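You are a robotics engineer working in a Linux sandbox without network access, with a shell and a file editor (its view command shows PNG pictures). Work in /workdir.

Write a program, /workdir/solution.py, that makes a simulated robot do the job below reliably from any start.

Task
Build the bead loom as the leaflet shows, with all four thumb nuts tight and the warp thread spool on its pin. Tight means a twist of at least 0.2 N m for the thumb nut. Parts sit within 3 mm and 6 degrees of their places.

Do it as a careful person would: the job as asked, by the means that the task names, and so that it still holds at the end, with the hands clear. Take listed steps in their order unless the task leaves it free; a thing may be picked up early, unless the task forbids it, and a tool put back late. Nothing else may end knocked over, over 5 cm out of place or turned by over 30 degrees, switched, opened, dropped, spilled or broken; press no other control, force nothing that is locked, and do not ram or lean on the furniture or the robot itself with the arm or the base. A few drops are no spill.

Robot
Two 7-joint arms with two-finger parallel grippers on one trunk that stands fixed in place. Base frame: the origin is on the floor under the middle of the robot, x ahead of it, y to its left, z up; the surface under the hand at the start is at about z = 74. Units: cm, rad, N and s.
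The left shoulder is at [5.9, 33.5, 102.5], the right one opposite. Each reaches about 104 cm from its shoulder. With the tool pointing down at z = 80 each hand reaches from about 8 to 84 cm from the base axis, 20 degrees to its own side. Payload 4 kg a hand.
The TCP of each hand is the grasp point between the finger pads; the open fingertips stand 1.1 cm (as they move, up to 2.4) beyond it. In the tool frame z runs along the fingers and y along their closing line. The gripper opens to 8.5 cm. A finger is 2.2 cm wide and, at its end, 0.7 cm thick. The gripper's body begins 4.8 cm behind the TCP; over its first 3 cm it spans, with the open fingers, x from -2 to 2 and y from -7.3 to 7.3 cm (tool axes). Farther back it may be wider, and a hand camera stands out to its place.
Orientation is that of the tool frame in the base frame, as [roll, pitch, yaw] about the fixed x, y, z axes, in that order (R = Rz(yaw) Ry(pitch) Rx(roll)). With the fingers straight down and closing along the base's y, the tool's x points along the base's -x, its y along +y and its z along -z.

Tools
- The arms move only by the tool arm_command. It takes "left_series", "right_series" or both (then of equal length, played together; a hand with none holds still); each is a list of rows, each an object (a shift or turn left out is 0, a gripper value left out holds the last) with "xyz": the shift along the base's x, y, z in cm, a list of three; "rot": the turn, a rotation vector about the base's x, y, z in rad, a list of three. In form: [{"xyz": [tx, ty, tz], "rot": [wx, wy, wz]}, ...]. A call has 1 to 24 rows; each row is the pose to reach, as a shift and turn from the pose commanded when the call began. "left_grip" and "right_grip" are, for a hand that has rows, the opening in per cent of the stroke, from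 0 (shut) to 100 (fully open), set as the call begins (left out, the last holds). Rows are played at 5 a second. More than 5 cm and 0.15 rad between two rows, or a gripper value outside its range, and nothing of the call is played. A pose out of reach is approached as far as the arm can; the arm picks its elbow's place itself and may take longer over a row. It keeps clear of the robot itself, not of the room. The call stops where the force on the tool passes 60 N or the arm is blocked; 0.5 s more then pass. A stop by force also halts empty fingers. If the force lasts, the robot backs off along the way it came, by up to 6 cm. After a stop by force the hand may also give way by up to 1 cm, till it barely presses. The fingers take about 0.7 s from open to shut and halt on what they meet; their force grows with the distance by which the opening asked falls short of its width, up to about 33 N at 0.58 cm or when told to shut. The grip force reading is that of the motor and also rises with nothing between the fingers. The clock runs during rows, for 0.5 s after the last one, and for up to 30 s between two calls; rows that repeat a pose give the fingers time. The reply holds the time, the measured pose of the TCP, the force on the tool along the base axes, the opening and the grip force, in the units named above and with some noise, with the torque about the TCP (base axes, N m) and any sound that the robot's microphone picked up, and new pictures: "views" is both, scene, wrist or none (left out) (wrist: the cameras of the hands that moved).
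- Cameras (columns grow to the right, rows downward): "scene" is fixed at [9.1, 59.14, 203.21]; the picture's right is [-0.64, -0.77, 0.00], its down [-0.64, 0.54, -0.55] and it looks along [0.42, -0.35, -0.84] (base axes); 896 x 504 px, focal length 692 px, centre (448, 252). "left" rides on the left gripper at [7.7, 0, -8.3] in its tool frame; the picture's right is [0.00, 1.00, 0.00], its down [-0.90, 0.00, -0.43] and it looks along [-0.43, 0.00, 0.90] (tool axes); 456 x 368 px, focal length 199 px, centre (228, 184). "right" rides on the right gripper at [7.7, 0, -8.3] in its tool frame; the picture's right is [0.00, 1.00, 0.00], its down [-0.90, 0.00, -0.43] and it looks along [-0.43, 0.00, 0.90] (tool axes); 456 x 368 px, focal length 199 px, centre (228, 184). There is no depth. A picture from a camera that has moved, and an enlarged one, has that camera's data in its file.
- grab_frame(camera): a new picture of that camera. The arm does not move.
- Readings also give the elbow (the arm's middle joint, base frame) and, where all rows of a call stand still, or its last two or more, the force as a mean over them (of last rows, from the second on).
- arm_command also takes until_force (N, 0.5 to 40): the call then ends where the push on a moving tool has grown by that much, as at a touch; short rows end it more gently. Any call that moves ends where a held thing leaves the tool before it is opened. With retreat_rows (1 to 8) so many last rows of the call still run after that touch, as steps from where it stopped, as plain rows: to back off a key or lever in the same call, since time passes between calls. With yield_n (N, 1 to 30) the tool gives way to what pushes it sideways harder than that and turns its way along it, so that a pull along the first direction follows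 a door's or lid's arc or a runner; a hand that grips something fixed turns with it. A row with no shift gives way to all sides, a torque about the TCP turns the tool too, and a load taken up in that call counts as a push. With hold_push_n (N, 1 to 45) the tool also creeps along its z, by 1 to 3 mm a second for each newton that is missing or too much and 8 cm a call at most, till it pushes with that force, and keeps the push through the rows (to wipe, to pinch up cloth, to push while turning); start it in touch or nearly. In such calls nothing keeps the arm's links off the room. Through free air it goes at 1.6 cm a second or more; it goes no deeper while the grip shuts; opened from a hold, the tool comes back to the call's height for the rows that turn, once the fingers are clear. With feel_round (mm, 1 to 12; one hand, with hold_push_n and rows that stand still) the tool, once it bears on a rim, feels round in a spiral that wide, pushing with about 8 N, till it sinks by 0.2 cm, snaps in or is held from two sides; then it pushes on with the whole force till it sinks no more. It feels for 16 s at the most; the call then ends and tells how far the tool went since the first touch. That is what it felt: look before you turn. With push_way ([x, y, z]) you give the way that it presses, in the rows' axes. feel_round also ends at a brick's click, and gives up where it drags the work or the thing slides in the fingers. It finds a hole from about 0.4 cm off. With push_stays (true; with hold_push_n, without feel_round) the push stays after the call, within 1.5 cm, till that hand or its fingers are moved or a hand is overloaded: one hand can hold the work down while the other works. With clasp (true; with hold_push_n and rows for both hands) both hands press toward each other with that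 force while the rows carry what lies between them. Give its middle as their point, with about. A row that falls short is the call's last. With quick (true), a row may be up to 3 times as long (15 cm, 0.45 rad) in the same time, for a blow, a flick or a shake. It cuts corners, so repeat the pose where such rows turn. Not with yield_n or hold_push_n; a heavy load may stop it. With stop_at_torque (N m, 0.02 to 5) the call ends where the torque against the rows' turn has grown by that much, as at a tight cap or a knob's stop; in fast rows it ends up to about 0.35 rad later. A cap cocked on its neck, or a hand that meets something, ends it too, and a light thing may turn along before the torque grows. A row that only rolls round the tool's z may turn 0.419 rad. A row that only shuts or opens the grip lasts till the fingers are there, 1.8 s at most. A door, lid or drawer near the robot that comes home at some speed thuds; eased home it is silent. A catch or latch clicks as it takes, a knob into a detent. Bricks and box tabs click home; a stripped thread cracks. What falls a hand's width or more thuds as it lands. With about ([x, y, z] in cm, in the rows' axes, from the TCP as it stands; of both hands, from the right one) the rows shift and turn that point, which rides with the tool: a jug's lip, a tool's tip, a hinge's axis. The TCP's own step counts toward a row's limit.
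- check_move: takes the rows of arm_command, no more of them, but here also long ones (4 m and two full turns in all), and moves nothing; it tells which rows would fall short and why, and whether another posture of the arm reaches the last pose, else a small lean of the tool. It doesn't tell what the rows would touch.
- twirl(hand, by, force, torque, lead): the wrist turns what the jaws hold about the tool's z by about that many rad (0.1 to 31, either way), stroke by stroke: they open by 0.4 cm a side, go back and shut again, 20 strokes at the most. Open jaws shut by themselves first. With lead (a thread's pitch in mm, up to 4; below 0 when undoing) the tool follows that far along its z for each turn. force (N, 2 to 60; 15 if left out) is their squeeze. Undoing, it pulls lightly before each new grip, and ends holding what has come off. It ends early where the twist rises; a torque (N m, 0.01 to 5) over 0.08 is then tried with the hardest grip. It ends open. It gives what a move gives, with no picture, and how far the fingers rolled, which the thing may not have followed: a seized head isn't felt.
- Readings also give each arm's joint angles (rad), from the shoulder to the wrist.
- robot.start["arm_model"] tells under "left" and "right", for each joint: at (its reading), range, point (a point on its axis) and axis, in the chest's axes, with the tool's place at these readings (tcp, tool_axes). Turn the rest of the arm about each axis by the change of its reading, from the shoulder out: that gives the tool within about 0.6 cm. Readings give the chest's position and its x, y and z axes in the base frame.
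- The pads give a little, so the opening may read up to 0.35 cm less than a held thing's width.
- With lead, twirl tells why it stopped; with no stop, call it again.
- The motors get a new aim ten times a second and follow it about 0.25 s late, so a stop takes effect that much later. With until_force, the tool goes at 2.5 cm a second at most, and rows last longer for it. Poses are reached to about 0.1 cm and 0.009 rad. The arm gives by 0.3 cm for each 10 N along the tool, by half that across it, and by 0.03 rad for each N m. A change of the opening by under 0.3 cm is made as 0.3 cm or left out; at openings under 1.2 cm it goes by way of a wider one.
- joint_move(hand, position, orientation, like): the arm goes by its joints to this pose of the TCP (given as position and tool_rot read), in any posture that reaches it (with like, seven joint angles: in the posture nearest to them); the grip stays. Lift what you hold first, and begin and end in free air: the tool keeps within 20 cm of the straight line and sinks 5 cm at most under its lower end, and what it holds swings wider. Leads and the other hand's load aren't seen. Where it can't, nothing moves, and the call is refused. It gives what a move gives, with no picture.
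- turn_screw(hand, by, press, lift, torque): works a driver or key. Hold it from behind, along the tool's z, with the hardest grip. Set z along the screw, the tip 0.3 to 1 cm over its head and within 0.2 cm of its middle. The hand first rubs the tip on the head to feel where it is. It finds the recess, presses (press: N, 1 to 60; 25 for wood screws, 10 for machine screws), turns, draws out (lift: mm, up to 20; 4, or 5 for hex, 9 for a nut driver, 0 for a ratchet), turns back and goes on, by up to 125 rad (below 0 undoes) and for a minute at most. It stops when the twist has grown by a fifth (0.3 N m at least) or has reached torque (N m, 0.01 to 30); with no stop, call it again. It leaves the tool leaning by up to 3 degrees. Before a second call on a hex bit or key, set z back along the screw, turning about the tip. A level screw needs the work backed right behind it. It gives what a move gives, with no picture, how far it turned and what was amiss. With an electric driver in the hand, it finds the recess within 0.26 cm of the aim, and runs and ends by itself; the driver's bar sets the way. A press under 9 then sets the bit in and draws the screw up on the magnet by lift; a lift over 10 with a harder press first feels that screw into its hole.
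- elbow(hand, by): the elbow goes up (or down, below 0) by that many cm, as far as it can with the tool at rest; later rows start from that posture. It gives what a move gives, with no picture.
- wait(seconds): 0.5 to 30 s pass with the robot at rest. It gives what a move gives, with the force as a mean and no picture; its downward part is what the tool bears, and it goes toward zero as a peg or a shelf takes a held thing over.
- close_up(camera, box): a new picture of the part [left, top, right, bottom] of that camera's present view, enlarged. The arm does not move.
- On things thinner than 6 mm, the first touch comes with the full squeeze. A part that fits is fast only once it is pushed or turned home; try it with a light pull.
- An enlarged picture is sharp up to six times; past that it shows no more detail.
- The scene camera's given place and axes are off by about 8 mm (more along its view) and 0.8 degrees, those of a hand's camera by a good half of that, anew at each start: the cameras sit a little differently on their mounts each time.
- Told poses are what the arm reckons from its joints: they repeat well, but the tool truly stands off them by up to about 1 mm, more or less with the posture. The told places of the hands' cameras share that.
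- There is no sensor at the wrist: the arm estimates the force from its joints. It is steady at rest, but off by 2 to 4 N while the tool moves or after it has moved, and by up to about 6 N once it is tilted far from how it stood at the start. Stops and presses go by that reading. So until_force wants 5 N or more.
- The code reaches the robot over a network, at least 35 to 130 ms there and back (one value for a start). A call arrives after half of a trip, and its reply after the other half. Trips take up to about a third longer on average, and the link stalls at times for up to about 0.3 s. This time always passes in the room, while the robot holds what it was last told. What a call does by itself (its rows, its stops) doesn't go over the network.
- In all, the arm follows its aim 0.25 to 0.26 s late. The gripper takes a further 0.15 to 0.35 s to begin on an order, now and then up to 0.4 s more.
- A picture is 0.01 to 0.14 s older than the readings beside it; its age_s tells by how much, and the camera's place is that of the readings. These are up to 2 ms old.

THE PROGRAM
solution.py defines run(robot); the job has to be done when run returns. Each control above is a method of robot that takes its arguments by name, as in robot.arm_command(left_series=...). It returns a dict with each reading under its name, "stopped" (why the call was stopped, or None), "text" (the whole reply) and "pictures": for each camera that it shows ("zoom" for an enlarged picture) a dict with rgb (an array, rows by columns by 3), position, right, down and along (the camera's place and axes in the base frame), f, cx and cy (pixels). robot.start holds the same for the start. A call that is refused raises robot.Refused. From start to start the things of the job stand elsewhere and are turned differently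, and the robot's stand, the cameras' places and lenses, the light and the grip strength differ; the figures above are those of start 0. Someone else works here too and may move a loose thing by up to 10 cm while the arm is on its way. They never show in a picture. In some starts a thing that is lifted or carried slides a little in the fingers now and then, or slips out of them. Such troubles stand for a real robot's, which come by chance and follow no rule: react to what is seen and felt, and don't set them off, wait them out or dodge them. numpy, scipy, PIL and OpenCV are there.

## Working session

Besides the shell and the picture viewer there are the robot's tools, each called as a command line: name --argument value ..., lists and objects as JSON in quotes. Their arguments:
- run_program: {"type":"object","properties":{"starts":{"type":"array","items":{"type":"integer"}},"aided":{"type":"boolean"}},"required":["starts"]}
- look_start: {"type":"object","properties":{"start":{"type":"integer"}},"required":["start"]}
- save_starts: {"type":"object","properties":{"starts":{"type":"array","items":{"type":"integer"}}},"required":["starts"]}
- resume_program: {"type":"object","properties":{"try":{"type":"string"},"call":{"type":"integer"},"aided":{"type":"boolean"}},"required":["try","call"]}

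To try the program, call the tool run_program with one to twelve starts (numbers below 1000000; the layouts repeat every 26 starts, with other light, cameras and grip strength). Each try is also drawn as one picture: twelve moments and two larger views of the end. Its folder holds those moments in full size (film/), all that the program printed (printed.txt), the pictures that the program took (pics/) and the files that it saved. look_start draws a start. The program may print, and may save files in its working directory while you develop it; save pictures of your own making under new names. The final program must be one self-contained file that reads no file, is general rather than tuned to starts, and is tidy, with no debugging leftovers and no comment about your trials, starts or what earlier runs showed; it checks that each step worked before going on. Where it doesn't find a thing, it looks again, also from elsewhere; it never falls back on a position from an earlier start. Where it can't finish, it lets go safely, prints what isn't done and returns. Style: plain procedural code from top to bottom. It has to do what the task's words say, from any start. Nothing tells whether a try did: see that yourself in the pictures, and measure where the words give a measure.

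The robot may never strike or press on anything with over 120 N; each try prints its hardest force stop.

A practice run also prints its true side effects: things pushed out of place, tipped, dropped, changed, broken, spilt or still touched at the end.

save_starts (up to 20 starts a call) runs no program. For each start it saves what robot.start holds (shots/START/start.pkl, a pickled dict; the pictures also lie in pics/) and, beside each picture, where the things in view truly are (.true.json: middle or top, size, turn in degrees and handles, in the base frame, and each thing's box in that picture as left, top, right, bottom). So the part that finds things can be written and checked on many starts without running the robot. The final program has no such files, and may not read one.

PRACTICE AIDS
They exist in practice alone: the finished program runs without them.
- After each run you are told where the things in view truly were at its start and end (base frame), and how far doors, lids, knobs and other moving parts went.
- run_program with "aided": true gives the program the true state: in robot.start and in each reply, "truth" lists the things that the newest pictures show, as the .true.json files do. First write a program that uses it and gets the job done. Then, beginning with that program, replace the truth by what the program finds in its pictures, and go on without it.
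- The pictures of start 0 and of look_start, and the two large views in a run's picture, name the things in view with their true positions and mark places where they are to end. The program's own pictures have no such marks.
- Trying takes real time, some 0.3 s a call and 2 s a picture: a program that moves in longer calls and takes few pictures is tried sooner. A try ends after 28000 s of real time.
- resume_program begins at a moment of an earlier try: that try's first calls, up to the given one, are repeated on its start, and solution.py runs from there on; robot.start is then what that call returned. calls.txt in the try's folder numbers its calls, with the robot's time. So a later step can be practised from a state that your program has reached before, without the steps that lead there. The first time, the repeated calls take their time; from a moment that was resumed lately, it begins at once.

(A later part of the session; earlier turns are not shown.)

```bash
cd /workdir && sed -n 870,1310p solution.py
```

```text
def lose_aim(hand):
    """After a move that the robot has steered itself, the measured pose stands in for the commanded one."""
    arms[hand].update(aim=arms[hand]["tool"], doubt=1.0)


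def play(hand, poses, **options):
    """Plays the poses as one call. Keeps track of the commanded pose, and of what the hand holds."""
    arm = arms[hand]
    start = arm["aim"]
    rows = [{"xyz": (pose[:3, 3] - start[:3, 3]).tolist(), "rot": turn_of(pose @ inverse(start)).tolist()}
            for pose in poses]
    reply = call("arm_command", **{hand + "_series": rows}, **options)
    arm["aim"] = poses[-1]
    way, got = poses[-1][:3, 3] - start[:3, 3], arm["tool"][:3, 3] - start[:3, 3]
    if reply["stopped"] and "until_force" in options:
        arm["aim"] = shifted(start, way * (got @ way) / (way @ way + 1e-9))
    elif reply["stopped"] or "hold_push_n" in options:
        lose_aim(hand)
    if arm["held"] and "left the tool" in (reply["stopped"] or ""):
        call("wait", seconds=1.0)
    if arm["held"] and arm["width"] < arm["grasp"]["least"] - 0.3:
        kind, arm["held"] = arm["held"]["kind"], None
        world["lost_near"] = arm["tool"][:3, 3] - got * min(1, 14 / (norm(got) + 1e-9))  # the stop comes late
        raise Trouble(f"the {kind} has slipped out of the fingers")
    return reply


def follow(hand, poses, **options):
    """Plays any number of poses. False if the tool was stopped on the way."""
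    for first in range(0, len(poses), 24):
        reply = play(hand, poses[first:first + 24], **options)
        if reply["stopped"]:
            return False
    return True


def press(hand, goal, force, pace=0.3):
    """Moves the tool straight toward the goal till it touches something. True if it did."""
    return not follow(hand, between(hand, arms[hand]["aim"], goal, pace), until_force=force)


def go(hand, goal, pace=4.0):
    """Moves the tool straight to the goal through free air. False if it was stopped or fell short."""
    arm = arms[hand]
    for _ in range(2):
        if not follow(hand, between(hand, arm["aim"], goal, pace)):
            return False
        miss = inverse(goal) @ arm["tool"]
        if norm(miss[:3, 3]) < 0.45 and norm(turn_of(miss)) < 0.04:
            # The mean of many readings tells best where the commanded pose is.
            arm["aim"] = goal @ make_pose(arm["doubt"] * miss[:3, 3], arm["doubt"] * turn_of(miss))
            arm["doubt"] = max(arm["doubt"] / (1 + arm["doubt"]), 0.2)
            return True
        lose_aim(hand)
    return False


def must_go(hand, goal, pace=4.0):
    if not go(hand, goal, pace):
        raise Trouble(f"the {hand} arm didn't get to where it was sent")


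def set_opening(hand, width):
    play(hand, [arms[hand]["aim"]], **{hand + "_grip": float(np.clip(100 * width / STROKE, 0, 100))})


def look(hand):
    """A view from the hand's camera, once the arm has come to rest."""
    reply = play(hand, [arms[hand]["aim"]], views="wrist")
    view = make_view(hand, reply["pictures"][hand], arms[hand]["width"])
    return dict(view, carried=moving_things(hand, view["tool"])[1:])


def all_things():
    """What stands on the table, as far as known."""
    return [world["base"]] + world["fitted"] + world["loose"] + world["fixtures"]


def moving_things(hand, tool):
    """The hand, and what it holds, with the tool at this pose."""
    arm = arms[hand]
    held = [make_thing(arm["held"]["kind"], tool @ arm["in_hand"])] if arm["held"] else []
    return [hand_at(tool, arm["width"])] + held


def clearance(things, obstacles, limit=3.0):
    return min([gap(thing, obstacle, limit) for thing in things for obstacle in obstacles], default=limit)


def rise(hand):
    """Lifts the hand straight up to where it can travel."""
    aim = arms[hand]["aim"]
    short = CARRY - lowest(moving_things(hand, aim))
    if short > 0.3:
        go(hand, shifted(aim, short * UP), 2.0)


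def travel(hand, goal):
    """Takes the hand to the goal above the parts, round the leaflet if need be."""
    rise(hand)
    start = arms[hand]["aim"]
    ends = [moving_things(hand, end) for end in (start, goal)]
    room = min([2.5] + [clearance(end, world["fixtures"]) - 0.3 for end in ends])
    height = min([CARRY] + [lowest(end) for end in ends]) - 1.5
    reach = max(REACH, norm(wrist_of(hand, start))) + 0.8
    routes = [[start, goal]] + [[start, shifted(start, shift), shifted(goal, shift), goal]
                                for up in (0, 5, 12, 20) for back in (0, 4, 8, 14, 22) for shift in [(-back, 0, up)]]
    for route in routes:
        poses = [pose for first, last in zip(route, route[1:]) for pose in between(hand, first, last, 3.0)]
        if all(norm(wrist_of(hand, pose)) < reach and lowest(moving_things(hand, pose)) > height
               and clearance(moving_things(hand, pose), world["fixtures"]) >= room for pose in poses):
            for pose in route[1:]:
                must_go(hand, pose)
            return
    raise Trouble("there is no free way for the hand")


def take_posture(hand, tool):
    """Takes the hand to this upright pose by the joints, with the elbow up and the wrist amid its range."""
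    try:
        call("joint_move", hand=hand, position=tool[:3, 3].tolist(), orientation=[np.pi, 0, 0],
             like=[-0.2, 0.4, -0.2, 1.4, 0.1, 1.35, 0])
        arms[hand].update(aim=tool, doubt=0.5)
    except Trouble:
        must_go(hand, tool)


def park(hand):
    if not arms[hand]["parked"]:
        travel(hand, tilted((50, 44 * SIGN[hand], world["table"] + 28), 1.6 * SIGN[hand], -0.2))
        arms[hand]["parked"] = True


def take_turn(hand):
    """Gets the other hand out of this one's way."""
    park("left" if hand == "right" else "right")
    arms[hand]["parked"] = False


# ---------------------------------------------------------------- choosing grasps

# For each part: its width in the jaws, and how high in its own frame the fingertips may end.
GRIPS = {"side": (1.6, (1.6, 2.5)), "rail": (1.6, (0.2,)), "roller": (2.4, (-0.95,)), "bridge": (1.4, (1.4,)),
         "nut": (2.55, (0.45,)), "spool": (3.15, (1.8,)), "stud": (0.6, (3.0,))}

# For each part that can be set upright again: its width along x, and where the jaws can take it so.
PIVOTS = {"side": (4.5, ((-12.25, 0, 4.05), (12.25, 0, 4.05))), "bridge": (7.0, ((0, 0, 2.4),)),
          "nut": (2.55, ((0, 0, 1.08),)), "spool": (3.15, ((0, 0, 2.5),))}
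TAKE_MARGINS = (0.3, 0.55, 0.9)  # between each finger and the part
PUT_MARGINS = (0.3, 0.5)


def make_grasp(width, point, tilt, lean=0.0, cost=0.0, across=False):
    """A grasp in a part's frame. The fingertips end at the height of the point; the jaws close along y, or across."""
    tool = make_pose(turn=(lean, 0, 0)) @ tilted((0, 0, 0), 0, tilt)
    tool = make_pose(turn=across * np.pi / 2 * UP) @ tool
    pads = np.array(point) + (np.cos(tilt) + 0.75 * abs(np.sin(tilt))) * UP
    return {"tool": shifted(tool, pads - (tip_reach(width) - 1) * tool[:3, 2]), "width": width, "least": width - 0.3,
            "cost": cost + 3 * abs(tilt) + 12 * abs(lean), "square": lean == 0 and not across, "lie": 0,
            "margin": np.inf}


def upright_grasps(kind):
    """The ways to take an upright part. Those that aren't square only serve to fetch it from afar."""
    width, heights = GRIPS[kind]
    tilts = (0, 0.15, 0.3, 0.45, 0.6, 0.75)
    shifts = (0, 3, -3) if kind in ("side", "rail") else (0,)
    grasps = [make_grasp(width, (x, 0, z), tilt, cost=0.5 * abs(x) + 2 * (z - heights[0]))
              for x in shifts for z in heights for tilt in tilts]
    if kind in ("side", "rail", "bridge"):
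        grasps += [make_grasp(width, (x, 0, heights[0] + 1.25 * abs(lean)), tilt, lean, 0.3 * abs(x))
                   for x in ((0,) if kind == "bridge" else (0, -6, -11)) for tilt in (0, 0.3, 0.6)
                   for lean in (0.15, -0.15, 0.3, -0.3, 0.42, -0.42)]
        grasps += [dict(make_grasp(width, (x, 0, heights[0]), tilt, cost=0.5 * abs(x)), square=False)
                   for x in (-7, -11) for tilt in tilts if kind != "bridge"]
    if kind == "roller":
        grasps += [make_grasp(7.0, (0, 0, z), tilt, cost=3, across=True)
                   for tilt, z in ((0.3, 0.3), (0.5, 0.15), (0.7, 0.05), (0.9, -0.1))]
    if kind == "nut":
        grasps = [dict(grasp, square=index == 0) for index, grasp in enumerate(grasps)]
    return grasps


def pivot_grasps(kind, lie):
    """The ways to take a part that has fallen over, with the jaws closing along the line about which it has to turn.

    The "lie" of each is the angle at which it can set the part down: near enough to upright (to lying, if it is upside
    down) for it to settle there, or else the one that it has.
    """
    width, points = PIVOTS[kind]
    goal = 0 if lie < 2 else LIES[kind][-2]
    grasps = []
    for point, side, swing in product(points, (-1, 1), np.arange(-0.6, 0.8, 0.1)):
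        if kind not in ROUND and side * swing < -0.01:  # its teeth can only be reached from their open side
            continue
        options = []
        for depth in (0.9, 0.6, 0.35, 0.1):
            tool = make_pose(point, (-lie, 0, 0)) @ tilted((0, 0, 0), side * np.pi / 2, swing)
            tool = tool @ make_pose((0, 0, depth - tip_reach(width)))
            clear = [angle for angle in (goal, goal + 0.1, goal + 0.2, goal + 0.28, lie)
                     if -0.65 < swing - side * (lie - angle) < 1.0
                     and lowest([hand_at(resting(kind, angle) @ tool, width)]) > 0.14]
            if lie in clear:
                cost = 2 * abs(swing) + 3 * (0.9 - depth) + (12 if clear[0] == lie else 6 * (clear[0] - goal))
                options.append({"tool": tool, "width": width, "least": width - 0.3, "cost": cost, "square": False,
                                "lie": clear[0], "margin": 0.35 if kind == "side" else np.inf})
        grasps += sorted(options, key=lambda grasp: grasp["cost"])[:1]
    return grasps


def tipping_grasps():
    """The ways to take a rail that stands on its flank, and to set it down past its balance."""
    frames = [make_pose(turn=(-np.pi / 2, 0, 0)) @ make_pose((0, -0.6, -0.8), heading * UP) for heading in (0, np.pi)]
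    return [dict(grasp, tool=frame @ grasp["tool"], square=False, lie=0.85, margin=0.3)
            for frame in frames for grasp in (make_grasp(1.2, (0, 0, 1.1), tilt) for tilt in (0, 0.3, 0.6))]


@lru_cache(maxsize=None)
def plucking_grasps(kind, lie):
    """The ways to take a part across its length at any angle, and to set it down at the same one."""
    grasps = []
    for heading in np.arange(0, turn_period(kind, lie) - 0.01, np.pi / 6 if kind in ROUND else np.pi):
        frame = make_pose(turn=(-lie, 0, 0)) @ make_pose(turn=heading * UP)
        corners = apply(inverse(frame), SHAPES[kind]["corners"])
        low, high = corners.min(0), corners.max(0)
        size, middle = high - low, (low + high) / 2
        shifts = (0, 3, -3, 7, -7) if size[0] > 20 else (0, 2, -2) if size[0] > 10 else (0, 0.5, -0.5)
        for x, depth, tilt, lean in product(shifts, (0.8, 0.55), (0, 0.3, -0.3, 0.6), (0, 0.25, -0.25, 0.5, -0.5)):
            point = (middle[0] + x, middle[1], high[2] - depth * size[2] + 1.25 * abs(lean))
            grasp = make_grasp(size[1] + 0.5 * abs(lean), point, tilt, lean, 12 + 4 * abs(x) / size[0] ** 0.5 - depth)
            grasps.append(dict(grasp, tool=frame @ grasp["tool"], least=0.9, square=False, lie=lie))
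    return grasps


@lru_cache(maxsize=None)
def grasps_of(kind, lie=0):
    if lie == 0:
        return upright_grasps(kind)
    if lie not in LIES[kind]:
        return []
    return pivot_grasps(kind, lie) if kind in PIVOTS else tipping_grasps()


def alike(kind, pose, lie=0):
    """The poses in which the part looks the same as in this one."""
    return [pose @ make_pose(turn=turn * UP) for turn in np.arange(0, 6.28, turn_period(kind, lie))]


def overhead(kind, pose, grasp):
    """The tool's pose at the height of travel, straight over where it holds the part."""
    tool = pose @ grasp["tool"]
    return shifted(tool, max(CARRY - lowest([make_thing(kind, pose), hand_at(tool, grasp["width"])]), 0) * UP)


def reach_cost(hand, kind, pose, grasp):
    tool = pose @ grasp["tool"]
    if norm(wrist_of(hand, tool)) > REACH:
        return np.inf
    return max(strain(hand, tool), strain(hand, overhead(kind, pose, grasp)))


def free_opening(pose, grasp, obstacles, margins):
    """The widest opening, by these margins, with which the hand can come straight down to the grasp; or None."""
    tool, widest = pose @ grasp["tool"], None
    obstacles = sorted(obstacles, key=lambda thing: norm(centre_of(thing) - tool[:3, 3]))
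    for opening in [min(grasp["width"] + 2 * min(margin, grasp["margin"]), STROKE) for margin in margins]:
        hands = [hand_at(shifted(tool, height * UP), opening) for height in (0, 2, 4.5, 8)]
        if lowest(hands[:1]) < 0.1 or any(gap(hand, thing, room) < room for hand in hands for thing in obstacles
                                          for room in [1.2 if thing["kind"] == "leaflet" else 0.12]):
            break
        widest = opening
    return widest


def reachable_ends(hand, kind, pose, grasp, lie=0):
    """The alike poses at which the hand reaches this grasp, each with its cost, the easiest first."""
    ends = [(reach_cost(hand, kind, same, grasp), same) for same in alike(kind, pose, lie)]
    return sorted([end for end in ends if end[0] < np.inf], key=lambda end: end[0])


def free_end(ends, grasp, obstacles, margins):
    """The first of these ends that leaves room for the hand: its pose and the opening; or None."""
    for _, pose in ends:
        opening = free_opening(pose, grasp, obstacles, margins)
        if opening:
            return {"pose": pose, "opening": opening}
    return None


def grasp_cost(hand, grasp):
    """Grasps that have gone wrong before come later."""
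    return grasp["cost"] + 0.5 * world["failures"].count((hand, id(grasp))) ** 2


def plan_direct(parts, seat):
    """The easiest way to take one of these parts and set it in its seat with the same grasp, or None."""
    kind, options = parts[0]["kind"], []
    for hand in HANDS:
        for grasp in [grasp for grasp in grasps_of(kind) if grasp["square"]]:
            puts = reachable_ends(hand, kind, seat, grasp)
            for part in [part for part in parts if puts and part["lie"] == 0]:
                takes = reachable_ends(hand, kind, part["pose"], grasp)
                if takes:
                    distance = norm(centre_of(part) - seat[:3, 3])
                    cost = grasp_cost(hand, grasp) + takes[0][0] + puts[0][0] + 0.02 * distance
                    options.append((cost, hand, part, grasp, takes, puts))
    for _, hand, part, grasp, takes, puts in sorted(options, key=lambda option: option[0]):
        obstacles = without(all_things(), part)
        take = free_end(takes, grasp, obstacles, TAKE_MARGINS)
        put = take and free_end(puts, grasp, obstacles, PUT_MARGINS)
        if put:
            return {"hand": hand, "part": part, "grasp": grasp, "take": take, "put": put}
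    return None


def ways_to_take(parts, things):
    """The ways in which a hand can take one of these parts, the easiest first."""
    options = []
    for part in parts:
        kind, lie = part["kind"], part["lie"]
        grasps = grasps_of(kind, lie) + (plucking_grasps(kind, lie) if lie or is_stray(part) else [])
        for hand, grasp in product(HANDS, grasps):
            takes = reachable_ends(hand, kind, part["pose"], grasp, lie)
            if takes:
                options.append((grasp_cost(hand, grasp) + takes[0][0], hand, part, grasp, takes))
    for _, hand, part, grasp, takes in sorted(options, key=lambda option: option[0]):
        take = free_end(takes, grasp, without(things, part), TAKE_MARGINS)
        if take:
            yield {"hand": hand, "part": part, "grasp": grasp, "take": take}


def free_ground(obstacles):
    """For each cell of the table's map, how far it is to the nearest obstacle or to the table's edge."""
    free = world["top"].astype(np.uint8)
    for thing in obstacles:
        rows, columns = cell_of(apply(thing["pose"], thing["shape"]["corners"]))
        cv2.fillConvexPoly(free, cv2.convexHull(np.c_[columns, rows].astype(np.int32)), 0)
    return cv2.distanceTransform(free, cv2.DIST_L2, 3) * CELL


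def free_spot(hand, kind, pose, grasp, lie, obstacles, onward=()):
    """Where the hand can set the part on the table at this angle, near this pose; or None.

    onward lists hands with grasps, one of which has to reach the part there.
    """
    room, rest = free_ground(obstacles), resting(kind, lie)
    spots = GRID[::8, ::8][room[::8, ::8] > 4]
    found = []
    for spot in spots[np.argsort(norm(spots - pose[:2, 3]))]:
        for turn in np.arange(-3.2, 3, 0.4):
            there = make_pose((*spot, 0), (yaw_of(pose) + turn) * UP) @ rest
            if room[cell_of(apply(there, SHAPES[kind]["edges"][::7, :3]))].min() < 2.5:
                continue
            cost = 0.15 * norm(spot - pose[:2, 3]) + 0.5 * abs(turn) + reach_cost(hand, kind, there, grasp)
            if onward and cost < np.inf:
                sames = alike(kind, there, lie)
                cost += min(strain(other, shifted(same @ way["tool"], CARRY * UP), REACH - 1) + way["cost"]
                            for other, way in onward for same in sames[::len(sames) // 6 + 1])
            if cost < np.inf:
                found.append((cost, there))
        if len(found) > 250:
            break
    put = free_end(sorted(found, key=lambda end: end[0]), grasp, obstacles, PUT_MARGINS)
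    return put and dict(put, lie=lie)


def next_grasps(part, seat):
    """The hands and grasps for a part's next move: to its seat or, if it has fallen over, upright."""
    kind, lie = part["kind"], part["lie"]
    ways = sorted(product(HANDS, grasps_of(kind, lie)), key=lambda way: way[1]["cost"])
    if lie:
        return [(hand, grasp) for hand, grasp in ways if grasp["lie"] != lie][:4]
    return [(hand, grasp) for hand, grasp in ways
            if seat is not None and grasp["square"] and reachable_ends(hand, kind, seat, grasp)][:8]


def plan_relay(parts, seat=None, keep_out=()):
    """A way to move one of these parts to a free spot on the table, setting it upright if need be; or None."""
    tried = []
    for plan in ways_to_take(parts, all_things()):
        hand, part, grasp = plan["hand"], plan["part"], plan["grasp"]
        if (hand, id(grasp)) not in tried and len(tried) < 12:
            tried.append((hand, id(grasp)))
            onward = next_grasps(part, seat) if grasp["lie"] == part["lie"] else ()
            obstacles = without(all_things(), part) + list(keep_out)
            plan["put"] = free_spot(hand, part["kind"], plan["take"]["pose"], grasp, grasp["lie"], obstacles, onward)
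            if plan["put"]:
                return plan
    return None


def plan_touch(kind, place, grasps, margin):
    """The easiest way to this place in the loom's frame: a hand, a grasp, and the place as it is turned for them."""
    base = world["base"]["pose"]
    options = [(cost + grasp["cost"], hand, grasp, pose) for hand, grasp in product(HANDS, grasps)
               for cost, pose in reachable_ends(hand, kind, base @ place, grasp)]
    for _, hand, grasp, pose in sorted(options, key=lambda option: option[0]):
        if free_opening(pose, grasp, world["loose"] + world["fixtures"], (margin,)):
            return hand, grasp, inverse(base) @ pose
    raise Trouble(f"no hand can get at the {kind}")


def plan_slide(part):
    """A way to draw a part along with the shut fingers on its top, at best to where it can be taken; or None."""
    obstacles, corners = without(all_things(), part), apply(part["pose"], part["shape"]["corners"])
    top, yaw = np.r_[centre_of(part)[:2], corners[:, 2].max()], yaw_of(part["pose"])

    def moved(shift):
        return dict(part, pose=shifted(part["pose"], shift))

    room, options = min(clearance([moved(0.4 * UP)], obstacles), 0.3) - 0.1, []
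    for length, angle in product((1.2, 2.5, 5, 9, 15, 22), yaw + np.arange(12) * np.pi / 6):
        shift = length * np.array([np.cos(angle), np.sin(angle), 0])
        way = [moved(share * shift + 0.4 * UP) for share in np.linspace(0.1, 1.1, 8)]
        if clearance(way, obstacles) > room and world["top"][cell_of(corners + 1.5 * shift)].all():
            freed = sum(any(ways_to_take([moved(share * shift)], obstacles)) for share in (0.4, 0.7, 1))
            options.append((-freed, abs(length - 4) if freed else -length, shift))
    for _, _, shift in sorted(options, key=lambda option: option[:2]):
        for tilt, lean, heading, hand in product((0, 0.3, 0.6), (0, 0.3, -0.3), yaw + np.arange(12) * np.pi / 6, HANDS):
            grasp = make_grasp(0, (0, 0, 0), tilt, lean)
            way = [make_pose(top + share * shift, heading * UP) for share in np.linspace(0, 1, 6)]
            tools = [shifted(pose @ grasp["tool"], height * UP) for pose in way for height in (0, CARRY)]
            if (all(strain(hand, tool) < 3 for tool in tools)
                    and all(free_opening(pose, grasp, obstacles, (0.2,)) for pose in way)):
                return {"hand": hand, "part": part, "tool": tools[0], "shift": shift}
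    return None


# ---------------------------------------------------------------- keeping track of the table

def missing(kind):
    held = [arm["held"] for arm in arms.values() if arm["held"]]
    return COUNTS[kind] - sum(thing["kind"] == kind for thing in all_things() + held)


def forget(part):
    """Takes note that this loose part has to be sought again."""
    world["loose"], world["lost_near"] = without(world["loose"], part), centre_of(part)


def move_loom(pose):
```

```bash
cd /workdir && cp -r src src_026 && cp solution.py solution_final_026.py && sed -n 1560,1640p solution.py && grep -n "print(" solution.py && python3 -c "import ast;ast.parse(open('solution.py').read())"
```

```text
def put_down(hand, put):
    """Sets the held part on the table. If that is to change how it rests, it has to be sought there."""
    arm = arms[hand]
    part = dict(arm["held"], pose=put["pose"])
    travel(hand, overhead(part["kind"], put["pose"], arm["grasp"]))
    look_holding(hand)
    tool = put["pose"] @ inverse(arm["in_hand"])
    if strain(hand, tool, REACH + 0.6) == np.inf or lowest([hand_at(tool, put["opening"])]) < 0:
        tool = put["pose"] @ arm["grasp"]["tool"]
    go(hand, shifted(tool, 3 * UP), 2.0)
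    press(hand, shifted(tool, -0.15 * UP), 6)
    settles = put["lie"] != part["lie"] or is_stray(part)
    let_go(hand, put["opening"], 2.0 * settles)
    world["loose"].append(part)
    if settles:
        forget(part)
        travel(hand, survey_poses(hand)[0])
        take_posture(hand, survey_poses(hand)[0])


def relay(plan):
    world["plan"] = plan
    take(plan)
    put_down(plan["hand"], plan["put"])


def slide(plan):
    """Draws a part over the table with the shut fingers on its top. Then it has to be sought again."""
    hand, part, arm = plan["hand"], plan["part"], arms[plan["hand"]]
    take_turn(hand)
    travel(hand, shifted(plan["tool"], (CARRY - lowest([hand_at(plan["tool"], 0)])) * UP))
    set_opening(hand, 0)
    if press(hand, shifted(plan["tool"], -1.2 * UP), 6):
        way = between(hand, arm["aim"], shifted(arm["aim"], plan["shift"]), 0.7)
        follow(hand, way, hold_push_n=8, push_way=[0, 0, -1])
        part["pose"] = shifted(part["pose"], plan["shift"])
    rise(hand)
    forget(part)


def clear_hands():
    """After a step has gone wrong: sets what a hand holds on the table, and lifts the hands clear."""
    for hand, arm in arms.items():
        for afresh in (True, False):
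            try:
                rise(hand)
                if arm["held"]:
                    part, pose = arm["held"], arm["tool"] @ arm["in_hand"]
                    put = afresh and free_spot(hand, part["kind"], pose, arm["grasp"], part["lie"], all_things())
                    put_down(hand, put or arm["source"])
            except Trouble as trouble:
                print(f"While clearing the hand: {trouble}.")


# ---------------------------------------------------------------- bringing the base within reach

def loom_seat(x, y, z, yaw=0.0):
    return make_pose((x, y, z), yaw * UP)


def studs_in_reach(base, margin):
    """Whether a hand can stand upright over each stud, as it must to turn the nut."""
    def reach(hand, stud):
        return norm(np.r_[stud[:2], world["table"] + CARRY + 2.9 + WRIST] - SHOULDERS[hand])

    return all(min(reach(hand, stud) for hand in HANDS) < REACH - margin
               for stud in apply(base, [(x, y, 0) for x, y in STUDS]))


def plan_drag():
    """The shortest pull that brings the studs within reach, with the parts that lie in its way."""
    loom, options = joined([world["base"]] + world["fitted"]), []
    for angle in np.arange(-0.6, 0.61, 0.2):
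        shifts = [length * np.array([-np.cos(angle), np.sin(angle), 0]) for length in np.arange(1, 20, 0.5)]
        shift = next((shift for shift in shifts if studs_in_reach(shifted(loom["pose"], shift), 1.2)), None)
        if shift is not None:
            swept = [dict(loom, pose=shifted(loom["pose"], share * shift)) for share in (0.5, 1.15)]
            in_way = [part for part in world["loose"] if clearance([part], swept) < 1.5]
            off_table = not world["top"][cell_of(apply(swept[1]["pose"], SHAPES["base"]["corners"]))].all()
            options.append((norm(shift) + 4 * abs(angle) + 8 * len(in_way) + 30 * off_table, shift, swept, in_way))
1612:                print(f"While clearing the hand: {trouble}.")
1897:                    print(f"Trying again: {trouble}.")
1932:            print(f"The hand stays where it is: {trouble}.")
1935:    print(f"The loom isn't finished: {'; '.join(undone)}." if undone else "The loom is built.")
```

run_program --starts '[122,127,128,106,110,112]'

```text
start 122: the program ran to its end; ended at 2226 s after 846 calls; force stops 0; side effects: none; picture: runs/026_start122/film.png
truly, at the start (base frame, cm): loom base middle [62.5, 1.3, 77.9], turned -89.0 degrees; loom side middle [68.3, 37.9, 76.0], turned -4.0 degrees; loom top rail middle [70.8, 23.6, 74.6], turned 4.0 degrees; warp roller middle [79.2, -2.1, 75.3], turned 158.0 degrees; spring bridge middle [68.4, -49.0, 75.7], turned 54.0 degrees; loom side middle [68.9, 51.8, 76.0], turned -1.0 degrees; loom top rail middle [70.8, 31.1, 74.6], turned -171.0 degrees; warp roller middle [79.7, -31.2, 75.3], turned 13.0 degrees; spring bridge middle [53.4, -39.5, 75.7], turned -25.0 degrees; warp thread spool middle [61.7, -29.1, 76.6], turned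 123.0 degrees; thumb nut middle [48.5, 18.8, 74.8], turned 71.0 degrees; thumb nut middle [50.4, -5.7, 74.8], turned 140.0 degrees; thumb nut middle [74.2, 9.8, 74.8], turned 84.0 degrees; thumb nut middle [50.4, -13.9, 74.8], turned 173.0 degrees
truly, at the end (base frame, cm): loom base middle [62.5, 1.3, 77.9], turned -89.0 degrees; loom side middle [59.2, 36.9, 76.8], turned 90.0 degrees; loom top rail middle [70.8, 23.6, 74.6], turned 4.0 degrees; warp roller middle [79.2, -2.1, 75.3], turned 158.0 degrees; spring bridge middle [68.4, -49.0, 75.7], turned 54.0 degrees; loom side middle [68.9, 52.1, 76.0], turned -2.0 degrees; loom top rail middle [70.7, 31.1, 74.6], turned -171.0 degrees; warp roller middle [79.7, -31.2, 75.3], turned 13.0 degrees; spring bridge middle [53.4, -39.5, 75.7], turned -25.0 degrees; warp thread spool middle [61.7, -29.1, 76.6], turned 123.0 degrees; thumb nut middle [48.5, 18.8, 74.8], turned 71.0 degrees; thumb nut middle [50.4, -5.7, 74.8], turned 140.0 degrees; thumb nut middle [74.2, 9.8, 74.8], turned 84.0 degrees; thumb nut middle [50.4, -13.9, 74.8], turned 173.0 degrees
Trying again: the side doesn't go in.
Trying again: the side doesn't go in.
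Trying again: the side doesn't go in.
Trying again: the side doesn't go in.
Trying again: the side doesn't go in.
Trying again: the side has slipped out of the fingers.
The loom isn't finished: a side couldn't be fitted; a side isn't fitted; a side isn't fitted; a roller isn't fitted; a roller isn't fitted; a bridge isn't fitted; a bridge isn't fitted; a rail isn't fitted; a rail isn't fitted; a nut isn't fitted; a nut isn't fitted; a nut isn't fitted; a nut isn't fitted; a spool isn't fitted.

start 127: the program ran to its end; ended at 1788 s after 505 calls; force stops 0; side effects: none; picture: runs/026_start127/film.png
truly, at the start (base frame, cm): loom base middle [66.7, 10.7, 77.9], turned -90.0 degrees; loom side middle [75.1, 44.0, 76.0], turned -174.0 degrees; loom top rail middle [64.9, 34.0, 74.6], turned 0.0 degrees; warp roller middle [84.8, 9.2, 75.3], turned 11.0 degrees; spring bridge middle [51.6, -4.4, 75.7], turned -97.0 degrees; loom side middle [60.9, 50.8, 76.0], turned 6.0 degrees; loom top rail middle [63.3, 38.5, 74.6], turned 0.0 degrees; warp roller middle [57.4, -20.0, 75.3], turned 1.0 degrees; spring bridge middle [67.9, -33.2, 75.7], turned 99.0 degrees; warp thread spool middle [87.5, -13.3, 76.6], turned 168.0 degrees; thumb nut middle [55.2, 3.6, 74.8], turned 155.0 degrees; thumb nut middle [53.8, 16.5, 74.8], turned -124.0 degrees; thumb nut middle [55.2, -9.1, 74.8], turned -22.0 degrees; thumb nut middle [49.2, -19.9, 74.8], turned 108.0 degrees
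truly, at the end (base frame, cm): loom base middle [66.7, 11.7, 77.9], turned -90.0 degrees; loom side middle [71.3, 14.4, 77.8], turned 90.0 degrees; loom top rail middle [71.2, 14.4, 80.4], turned -90.0 degrees; warp roller middle [66.8, 26.9, 79.3], turned 90.0 degrees; spring bridge middle [66.7, 5.3, 80.3], turned -90.0 degrees; loom side middle [62.3, 14.5, 77.8], turned -90.0 degrees; loom top rail middle [62.2, 14.4, 80.4], turned -90.0 degrees; warp roller middle [66.8, 2.0, 79.3], turned -90.0 degrees; spring bridge middle [66.8, 23.6, 80.3], turned 90.0 degrees; warp thread spool middle [66.6, -3.5, 78.4], turned -141.0 degrees; thumb nut middle [71.2, 9.9, 81.8], turned -105.0 degrees; thumb nut middle [71.3, 18.9, 81.8], turned -35.0 degrees; thumb nut middle [62.2, 10.0, 81.8], turned 86.0 degrees; thumb nut middle [62.3, 19.0, 81.8], turned -128.0 degrees
Trying again: the roller has slipped out of the fingers.
The loom is built.

start 128: the program ran to its end; ended at 1502 s after 432 calls; force stops 0; side effects: none; picture: runs/026_start128/film.png
truly, at the start (base frame, cm): loom base middle [56.7, 10.7, 77.9], turned -90.0 degrees; loom side middle [53.8, 48.8, 76.0], turned -3.0 degrees; loom top rail middle [57.8, 34.5, 74.6], turned 4.0 degrees; warp roller middle [71.1, -31.9, 75.3], turned 69.0 degrees; spring bridge middle [42.3, -22.1, 75.7], turned -122.0 degrees; loom side middle [67.5, 59.1, 76.0], turned 168.0 degrees; loom top rail middle [62.5, 42.4, 74.6], turned 7.0 degrees; warp roller middle [66.1, -20.4, 75.3], turned -117.0 degrees; spring bridge middle [44.7, -8.8, 75.7], turned -179.0 degrees; warp thread spool middle [53.6, -34.4, 76.6], turned -83.0 degrees; thumb nut middle [38.0, 9.4, 74.8], turned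 -79.0 degrees; thumb nut middle [69.0, 2.3, 74.8], turned 158.0 degrees; thumb nut middle [44.1, 17.1, 74.8], turned 122.0 degrees; thumb nut middle [49.9, -15.3, 74.8], turned 64.0 degrees
truly, at the end (base frame, cm): loom base middle [56.7, 11.2, 77.9], turned -90.0 degrees; loom side middle [61.2, 14.0, 77.8], turned -90.0 degrees; loom top rail middle [61.2, 14.0, 80.4], turned -90.0 degrees; warp roller middle [56.8, 1.5, 79.3], turned 90.0 degrees; spring bridge middle [56.8, 4.8, 80.3], turned -90.0 degrees; loom side middle [52.2, 14.0, 77.8], turned 90.0 degrees; loom top rail middle [52.3, 14.0, 80.4], turned -90.0 degrees; warp roller middle [56.9, 26.5, 79.3], turned -90.0 degrees; spring bridge middle [56.8, 23.2, 80.3], turned -90.0 degrees; warp thread spool middle [56.6, -4.0, 78.4], turned -52.0 degrees; thumb nut middle [61.2, 9.4, 81.8], turned 7.0 degrees; thumb nut middle [52.2, 9.4, 81.8], turned -128.0 degrees; thumb nut middle [61.2, 18.4, 81.8], turned -155.0 degrees; thumb nut middle [52.2, 18.4, 81.8], turned 170.0 degrees
The loom isn't finished: a nut doesn't show in its seat.

start 106: the program ran to its end; ended at 1519 s after 440 calls; force stops 0; side effects: none; picture: runs/026_start106/film.png
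truly, at the start (base frame, cm): loom base middle [66.7, 5.7, 77.9], turned -90.0 degrees; loom side middle [68.8, 40.8, 76.0], turned 4.0 degrees; loom top rail middle [69.2, 28.6, 74.6], turned 5.0 degrees; warp roller middle [78.3, -9.5, 75.3], turned 162.0 degrees; spring bridge middle [63.4, -22.4, 75.7], turned -45.0 degrees; loom side middle [67.4, 51.9, 76.0], turned -173.0 degrees; loom top rail middle [70.7, 34.3, 74.6], turned 179.0 degrees; warp roller middle [79.8, 12.3, 75.3], turned -152.0 degrees; spring bridge middle [52.2, -29.5, 75.7], turned -155.0 degrees; warp thread spool middle [69.0, -38.6, 76.6], turned 75.0 degrees; thumb nut middle [48.7, -13.3, 74.8], turned -115.0 degrees; thumb nut middle [51.1, 9.3, 74.8], turned 115.0 degrees; thumb nut middle [49.2, 15.6, 74.8], turned -63.0 degrees; thumb nut middle [50.6, -4.1, 74.8], turned 68.0 degrees
truly, at the end (base frame, cm): loom base middle [64.5, 6.0, 77.9], turned -92.0 degrees; loom side middle [69.1, 8.6, 77.8], turned -93.0 degrees; loom top rail middle [69.1, 8.6, 80.4], turned -92.0 degrees; warp roller middle [64.0, -3.7, 79.3], turned 87.0 degrees; spring bridge middle [64.2, -0.4, 80.3], turned -93.0 degrees; loom side middle [60.2, 9.0, 77.8], turned 88.0 degrees; loom top rail middle [60.2, 9.0, 80.4], turned 88.0 degrees; warp roller middle [65.0, 21.3, 79.3], turned -93.0 degrees; spring bridge middle [64.9, 18.0, 80.3], turned -93.0 degrees; warp thread spool middle [63.9, -9.2, 78.4], turned 108.0 degrees; thumb nut middle [59.9, 4.4, 81.8], turned -8.0 degrees; thumb nut middle [69.3, 13.1, 81.8], turned -147.0 degrees; thumb nut middle [68.9, 4.1, 81.8], turned 26.0 degrees; thumb nut middle [60.3, 13.4, 81.8], turned 178.0 degrees
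The loom is built.

start 110: the program ran to its end; ended at 2090 s after 633 calls; force stops 0; side effects: none; picture: runs/026_start110/film.png
truly, at the start (base frame, cm): loom base middle [70.3, 7.7, 77.9], turned -89.0 degrees; loom side middle [75.5, 47.4, 76.0], turned 11.0 degrees; loom top rail middle [75.9, 31.3, 74.6], turned -173.0 degrees; warp roller middle [89.8, -7.8, 75.3], turned -174.0 degrees; spring bridge middle [82.0, -27.1, 75.7], turned 22.0 degrees; loom side middle [71.2, 57.5, 76.0], turned -15.0 degrees; loom top rail middle [68.1, 38.9, 74.6], turned 176.0 degrees; warp roller middle [71.5, -27.4, 75.3], turned 142.0 degrees; spring bridge middle [60.5, -27.3, 75.7], turned -136.0 degrees; warp thread spool middle [56.8, -17.7, 76.6], turned -168.0 degrees; thumb nut middle [82.7, 1.0, 74.8], turned 69.0 degrees; thumb nut middle [59.8, 23.0, 74.8], turned 154.0 degrees; thumb nut middle [75.5, -16.8, 74.8], turned -110.0 degrees; thumb nut middle [55.8, 7.3, 74.8], turned 131.0 degrees
truly, at the end (base frame, cm): loom base middle [65.4, 7.9, 77.9], turned -93.0 degrees; loom side middle [70.0, 10.5, 77.8], turned -93.0 degrees; loom top rail middle [70.0, 10.5, 80.4], turned 87.0 degrees; warp roller middle [64.9, -1.7, 79.3], turned -93.0 degrees; spring bridge middle [65.0, 1.6, 80.3], turned 87.0 degrees; loom side middle [61.0, 10.9, 77.8], turned -93.0 degrees; loom top rail middle [61.1, 10.9, 80.4], turned 87.0 degrees; warp roller middle [66.2, 23.2, 79.3], turned 87.0 degrees; spring bridge middle [66.0, 19.9, 80.3], turned -93.0 degrees; warp thread spool middle [64.7, -7.2, 78.4], turned -167.0 degrees; thumb nut middle [60.8, 6.4, 81.8], turned 165.0 degrees; thumb nut middle [70.2, 14.9, 81.8],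 turned -140.0 degrees; thumb nut middle [61.2, 15.3, 81.8], turned -35.0 degrees; thumb nut middle [69.8, 6.0, 81.8], turned 175.0 degrees
Trying again: the side has slipped out of the fingers.
Trying again: the roller has slipped out of the fingers.
The loom is built.

start 112: the program ran to its end; ended at 1702 s after 517 calls; force stops 0; side effects: none; picture: runs/026_start112/film.png
truly, at the start (base frame, cm): loom base middle [72.6, -1.7, 77.9], turned -78.0 degrees; loom side middle [64.8, 49.8, 76.0], turned 1.0 degrees; loom top rail middle [62.8, 21.3, 74.6], turned -2.0 degrees; warp roller middle [68.9, -29.6, 75.3], turned -97.0 degrees; spring bridge middle [58.0, -44.6, 75.7], turned 54.0 degrees; loom side middle [71.3, 41.8, 76.0], turned 6.0 degrees; loom top rail middle [62.6, 27.9, 74.6], turned 2.0 degrees; warp roller middle [90.0, -37.1, 75.3], turned 114.0 degrees; spring bridge middle [52.4, -36.6, 75.7], turned 71.0 degrees; warp thread spool middle [51.7, -26.4, 76.6], turned -82.0 degrees; thumb nut middle [50.7, 35.4, 74.8], turned -91.0 degrees; thumb nut middle [70.9, 34.5, 74.8], turned 150.0 degrees; thumb nut middle [57.6, 0.5, 74.8], turned -164.0 degrees; thumb nut middle [58.1, 5.4, 74.8], turned -159.0 degrees
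truly, at the end (base frame, cm): loom base middle [64.0, -2.2, 77.9], turned -89.0 degrees; loom side middle [59.6, 0.6, 77.8], turned -89.0 degrees; loom top rail middle [68.5, 0.7, 80.4], turned -89.0 degrees; warp roller middle [64.3, -11.8, 79.3], turned -89.0 degrees; spring bridge middle [64.0, 9.8, 80.3], turned 90.0 degrees; loom side middle [68.6, 0.7, 77.8], turned -89.0 degrees; loom top rail middle [59.5, 0.6, 80.4], turned -89.0 degrees; warp roller middle [64.0, 13.2, 79.3], turned 90.0 degrees; spring bridge middle [64.2, -8.6, 80.3], turned 90.0 degrees; warp thread spool middle [64.3, -17.3, 78.4], turned -74.0 degrees; thumb nut middle [59.4, 5.0, 81.8], turned -29.0 degrees; thumb nut middle [59.6, -4.0, 81.8], turned -70.0 degrees; thumb nut middle [68.6, -3.8, 81.8], turned -88.0 degrees; thumb nut middle [68.4, 5.2, 81.8], turned -71.0 degrees
Trying again: the roller has slipped out of the fingers.
Trying again: the nut has slid in the fingers.
The loom is built.
```

View /workdir/runs/026_start122/film.png

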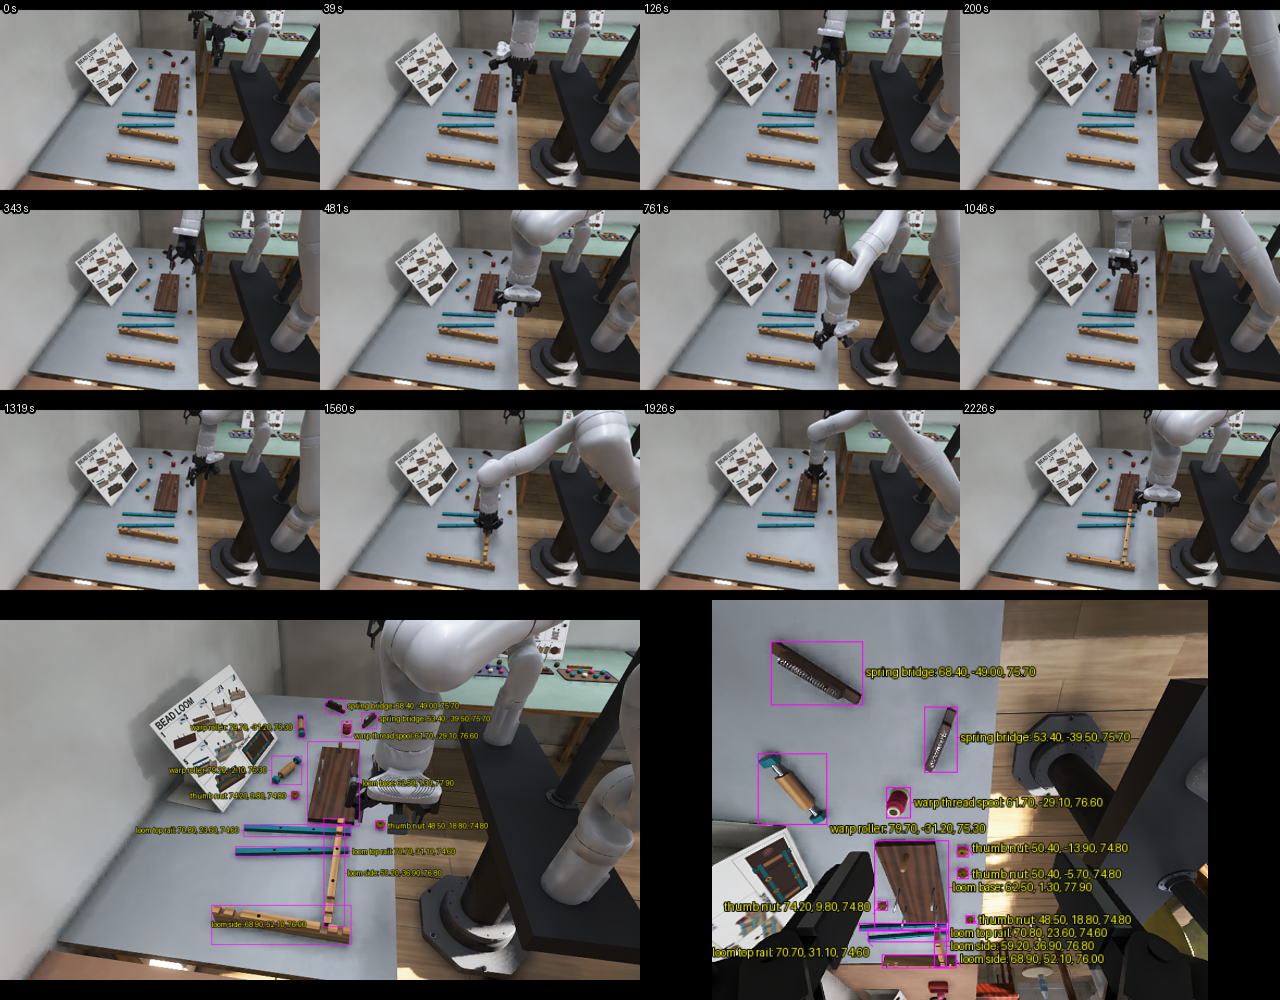

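```bash
cd /workdir && ls runs/026_start122 runs/026_start122/pics | head -60; sed -n 1,140p runs/026_start122/calls.txt | cut -c1-200
```

```text
runs/026_start122:
calls.txt
film
film.png
pics
printed.txt
solution.py

runs/026_start122/pics:
000_left.json
000_left.png
000_right.json
000_right.png
000_scene.json
000_scene.png
006_left.json
006_left.png
008_left.json
008_left.png
011_left.json
011_left.png
013_left.json
013_left.png
017_left.json
017_left.png
020_right.json
020_right.png
023_right.json
023_right.png
025_right.json
025_right.png
028_right.json
028_right.png
031_right.json
031_right.png
036_left.json
036_left.png
039_left.json
039_left.png
041_left.json
041_left.png
047_left.json
047_left.png
050_left.json
050_left.png
053_left.json
053_left.png
055_left.json
055_left.png
058_left.json
058_left.png
062_right.json
062_right.png
065_right.json
065_right.png
067_right.json
067_right.png
070_right.json
070_right.png
072_right.json
1 7.6 s joint_move
2 15.4 s joint_move
3 16.2 s arm_command
4 17.0 s arm_command
5 18.4 s arm_command
6 19.1 s arm_command
7 22.5 s arm_command
8 24.0 s arm_command
9 27.2 s arm_command
10 28.0 s arm_command
11 33.2 s arm_command
12 34.0 s arm_command
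13 37.0 s arm_command
14 37.8 s arm_command
15 38.6 s arm_command
16 40.0 s arm_command
17 40.8 s arm_command
18 43.4 s arm_command
19 44.1 s arm_command
20 47.3 s arm_command
21 48.1 s arm_command
22 53.3 s arm_command
23 54.1 s arm_command
24 57.1 s arm_command
25 86.2 s arm_command
26 89.4 s arm_command
27 90.2 s arm_command
28 93.5 s arm_command
29 94.2 s arm_command
30 97.5 s arm_command
31 98.3 s arm_command
32 103.9 s arm_command
33 105.1 s arm_command
34 105.8 s arm_command
35 109.0 s arm_command
36 109.8 s arm_command
37 112.0 s arm_command
38 113.5 s arm_command
39 116.2 s arm_command
40 117.0 s arm_command
41 120.2 s arm_command
42 121.0 s arm_command
43 126.2 s arm_command
44 127.0 s arm_command
45 128.8 s arm_command
46 129.6 s arm_command
47 132.8 s arm_command
48 133.6 s arm_command
49 135.2 s arm_command
50 135.9 s arm_command
51 138.4 s arm_command
52 139.1 s arm_command
53 142.4 s arm_command
54 143.2 s arm_command
55 148.4 s arm_command
56 149.2 s arm_command
57 161.8 s arm_command
58 163.5 s arm_command
59 168.9 s arm_command
60 170.9 s arm_command
61 171.7 s arm_command
62 174.0 s arm_command
63 174.8 s arm_command
64 177.7 s arm_command
65 178.4 s arm_command
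66 181.1 s arm_command
67 181.8 s arm_command
68 184.1 s arm_command
69 184.8 s arm_command
70 199.9 s arm_command
71 203.9 s arm_command
72 204.7 s arm_command
73 206.3 s arm_command
74 207.1 s arm_command
75 209.8 s arm_command
76 210.5 s arm_command
77 213.9 s arm_command
78 214.7 s arm_command
79 220.0 s arm_command
80 220.8 s arm_command
81 222.6 s arm_command
82 223.4 s arm_command
83 226.6 s arm_command
84 227.4 s arm_command
85 228.8 s arm_command
86 229.6 s arm_command
87 232.2 s arm_command
88 233.0 s arm_command
89 236.3 s arm_command
90 237.1 s arm_command
91 242.3 s arm_command
92 243.1 s arm_command
93 254.6 s arm_command
94 256.4 s arm_command
95 261.8 s arm_command
96 263.4 s arm_command
97 264.2 s arm_command
98 267.0 s arm_command
99 267.8 s arm_command
100 270.6 s arm_command
101 271.4 s arm_command
102 274.2 s arm_command
103 275.0 s arm_command
104 277.0 s arm_command
105 282.5 s arm_command
106 285.3 s arm_command
107 286.1 s arm_command
108 288.3 s arm_command
109 289.1 s arm_command
110 291.7 s arm_command
111 292.5 s arm_command
112 295.3 s arm_command
113 296.1 s arm_command
114 298.3 s arm_command
115 299.1 s arm_command
116 322.8 s arm_command
117 326.6 s arm_command
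118 327.4 s arm_command
119 329.2 s arm_command
120 330.0 s arm_command
121 332.6 s arm_command
122 333.4 s arm_command
123 336.7 s arm_command
124 337.4 s arm_command
125 342.7 s arm_command
126 343.5 s arm_command
127 345.3 s arm_command
128 346.1 s arm_command
129 349.3 s arm_command
130 350.1 s arm_command
131 351.5 s arm_command
132 352.3 s arm_command
133 355.2 s arm_command
134 356.0 s arm_command
135 359.2 s arm_command
136 360.0 s arm_command
137 365.2 s arm_command
138 366.0 s arm_command
139 385.1 s arm_command
140 386.9 s arm_command
```

```bash
cd /workdir && cat dev/dv.py dev/hook.py dev/build.py; cat runs/026_start122/pics/006_left.json
```

```text
import pickle,glob,sys,time
from PIL import Image
for f in sorted(glob.glob('/workdir/src/[a-c]_*.py')): exec(compile(open(f).read(),f,'exec'))
np.set_printoptions(precision=3,suppress=True,linewidth=170)
KIND={'loom base':'base','loom side':'side','loom top rail':'rail','warp roller':'roller','spring bridge':'bridge','warp thread spool':'spool','thumb nut':'nut'}
def true_thing(t):
    k=KIND[t['name']]; y=np.radians(t['yaw']); c=np.array(t['centre'],float); c[2]=t['foot_top_z'][0]
    if k in('roller','bridge'): y+=np.pi/2
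    if k=='roller': c[2]+=1.3
    if k=='base':
        y+=np.pi; c[:2]+=2.85*np.array([np.cos(y),np.sin(y)])
    return make_thing(k,make_pose(c,(0,0,y)))
def loadlog(f):
    L,T=pickle.load(open(f,'rb'))
    world['gains']={h:colour_cast([p for p in L if p['hand']==h and p['tag']=='survey']) for h in HANDS}
    world['mount']={h:NOMINAL_MOUNT.copy() for h in HANDS}; world['table']=74.0; world['top']=np.ones(GRID.shape[:2],bool)
    V=[dict(make_view(p['hand'],p,p['width']),tag=p['tag']) for p in L]
    return V,[true_thing(t) for t in T if t['name'] in KIND]
PAL=np.array([[128,128,128],[0,200,200],[255,230,0],[120,60,20],[255,0,80],[0,0,0]],np.uint8)
def draw(view,things,others=(),k=1,reach=.15):
    im=cv2.resize(view['rgb'].astype(np.uint8),None,fx=k,fy=k,interpolation=cv2.INTER_CUBIC)
    for t in things:
        l=outline(view,t,list(things)+list(others)); f=match_edges(view,l,reach)
        for p,g,s in zip(l['pixels'],f,l['scale']):
            u,v=(p*k).astype(int); im[max(v-(k>1),0):v+1,max(u-(k>1),0):u+1]=(0,255,0) if abs(g)<1+.1*s else (255,0,255)
    return im
def show(ims,cols=4,out='/tmp/a.png'):
    ims=list(ims); ims+=[ims[0]*0]*(-len(ims)%cols)
    Image.fromarray(np.vstack([np.hstack(ims[i:i+cols]) for i in range(0,len(ims),cols)])).save(out)
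def off(a,b):
    d=inverse(b['pose'])@a['pose']; return np.r_[d[:3,3],np.degrees(turn_of(d))]

def loadlooks(run):
    L,g=pickle.load(open('/workdir/runs/%s/looks.pkl'%run,'rb'))
    world['gains']=g; world['table']=74.0; world['top']=np.ones(GRID.shape[:2],bool)
    world['mount']={h:NOMINAL_MOUNT.copy() for h in HANDS}
    for l in L: world['mount'][l['hand']]=l['mount']
    for l in L:
        v=l['view']=make_view(l['hand'],l['pic'],l['width'])
        if l['held']: v['carried']=[make_thing(l['held'][0],v['tool']@l['held'][1])]
        l['T']=[make_thing(*t) for t in l['things']]
    return L

def loadcase(f):
    c=pickle.load(open(f,'rb'))
    world.update(gains=c['gains'],table=74.0,mount=c['mount'],top=(GRID[...,0]>38)&(GRID[...,0]<100)&(abs(GRID[...,1])<65))
    c['views']=[make_view(l['hand'],l['pic'],l['width']) for l in c['looks']]; c['T']=[make_thing(*t) for t in c['things']]
    return c


import pickle as _pk, builtins as _bi, time as _tm, traceback as _tb
np.set_printoptions(precision=3, suppress=True, linewidth=200)
_LOG = []; _S = {'t': 0, 'n': 0}
_F = open('log.txt', 'w')
def print(*a):
    _bi.print('[%d %.0f]' % (_S['n'], _S['t']), *a, flush=True, file=_F)
    if str(a[0]).startswith('The loom'): _bi.print(*a)
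class _Spy:
    def __init__(s, r): s.r = r; s.start = r.start; s.Refused = r.Refused
    def __getattr__(s, k):
        f = getattr(s.r, k)
        def g(*a, **kw):
            _S['n'] += 1
            r = f(*a, **kw); _S['t'] = r.get('time', _S['t']); _S['last'] = r
            snd = [l for l in r.get('text', '').split('\n') if 'sound' in l.lower() or 'heard' in l.lower()]
            if snd: print('   SOUND', snd)
            return r
        return g
def NUTS():
    return [(t['centre'], t['yaw']) for t in _S['last'].get('truth') or [] if t['name'] == 'thumb nut' and t['centre'][2] > 80 and any(norm(np.array(t['centre'][:2]) - a['tool'][:2, 3]) < 2 for a in arms.values())]
_look = look
def look(hand):
    v = _look(hand); a = arms[hand]; r = _S['last']
    _LOG.append(dict(n=_S['n'], hand=hand, pic=r['pictures'][hand], width=a['width'], truth=r.get('truth'), mount=world['mount'][hand],
                     held=(a['held']['kind'], a['in_hand']) if a['held'] else None,
                     things=[(t['kind'], t['pose'], t['lie']) for t in all_things()], nfit=len(world['fitted'])))
    return v
_cc = colour_cast
def colour_cast(pictures):
    _S.setdefault('survey', []).append(pictures)
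    return _cc(pictures)
_run = run
def run(robot):
    t0 = _tm.process_time()
    try: _run(_Spy(robot))
    except Exception: _bi.print(_tb.format_exc())
    print('cpu %.0f' % (_tm.process_time() - t0))
    _pk.dump((_LOG, world.get('gains')), open('looks.pkl', 'wb')); _pk.dump(_S.get('survey'), open('survey.pkl', 'wb'))
import glob,sys,re
src=''.join(open(f).read() for f in sorted(glob.glob('/workdir/src/[a-z]_*.py')))
if 'final' in sys.argv:
    src=''.join(l for l in src.splitlines(True) if not l.rstrip().endswith('#D'))
else:
    src+=open('/workdir/dev/hook.py').read()
    for f in sys.argv[1:]: src+=open(f).read()
open('/workdir/solution.py','w').write(src); compile(src,'s','exec'); print(len(src.splitlines()),'lines')
{"position": [57.67, 37.98, 113.31], "right": [0.0007, -1.0, 0.0033], "down": [-0.903, 0.0008, 0.4296], "along": [-0.4296, -0.0033, -0.903], "f": 199.0, "cx": 228.0, "cy": 184.0, "age_s": 0.036}
```

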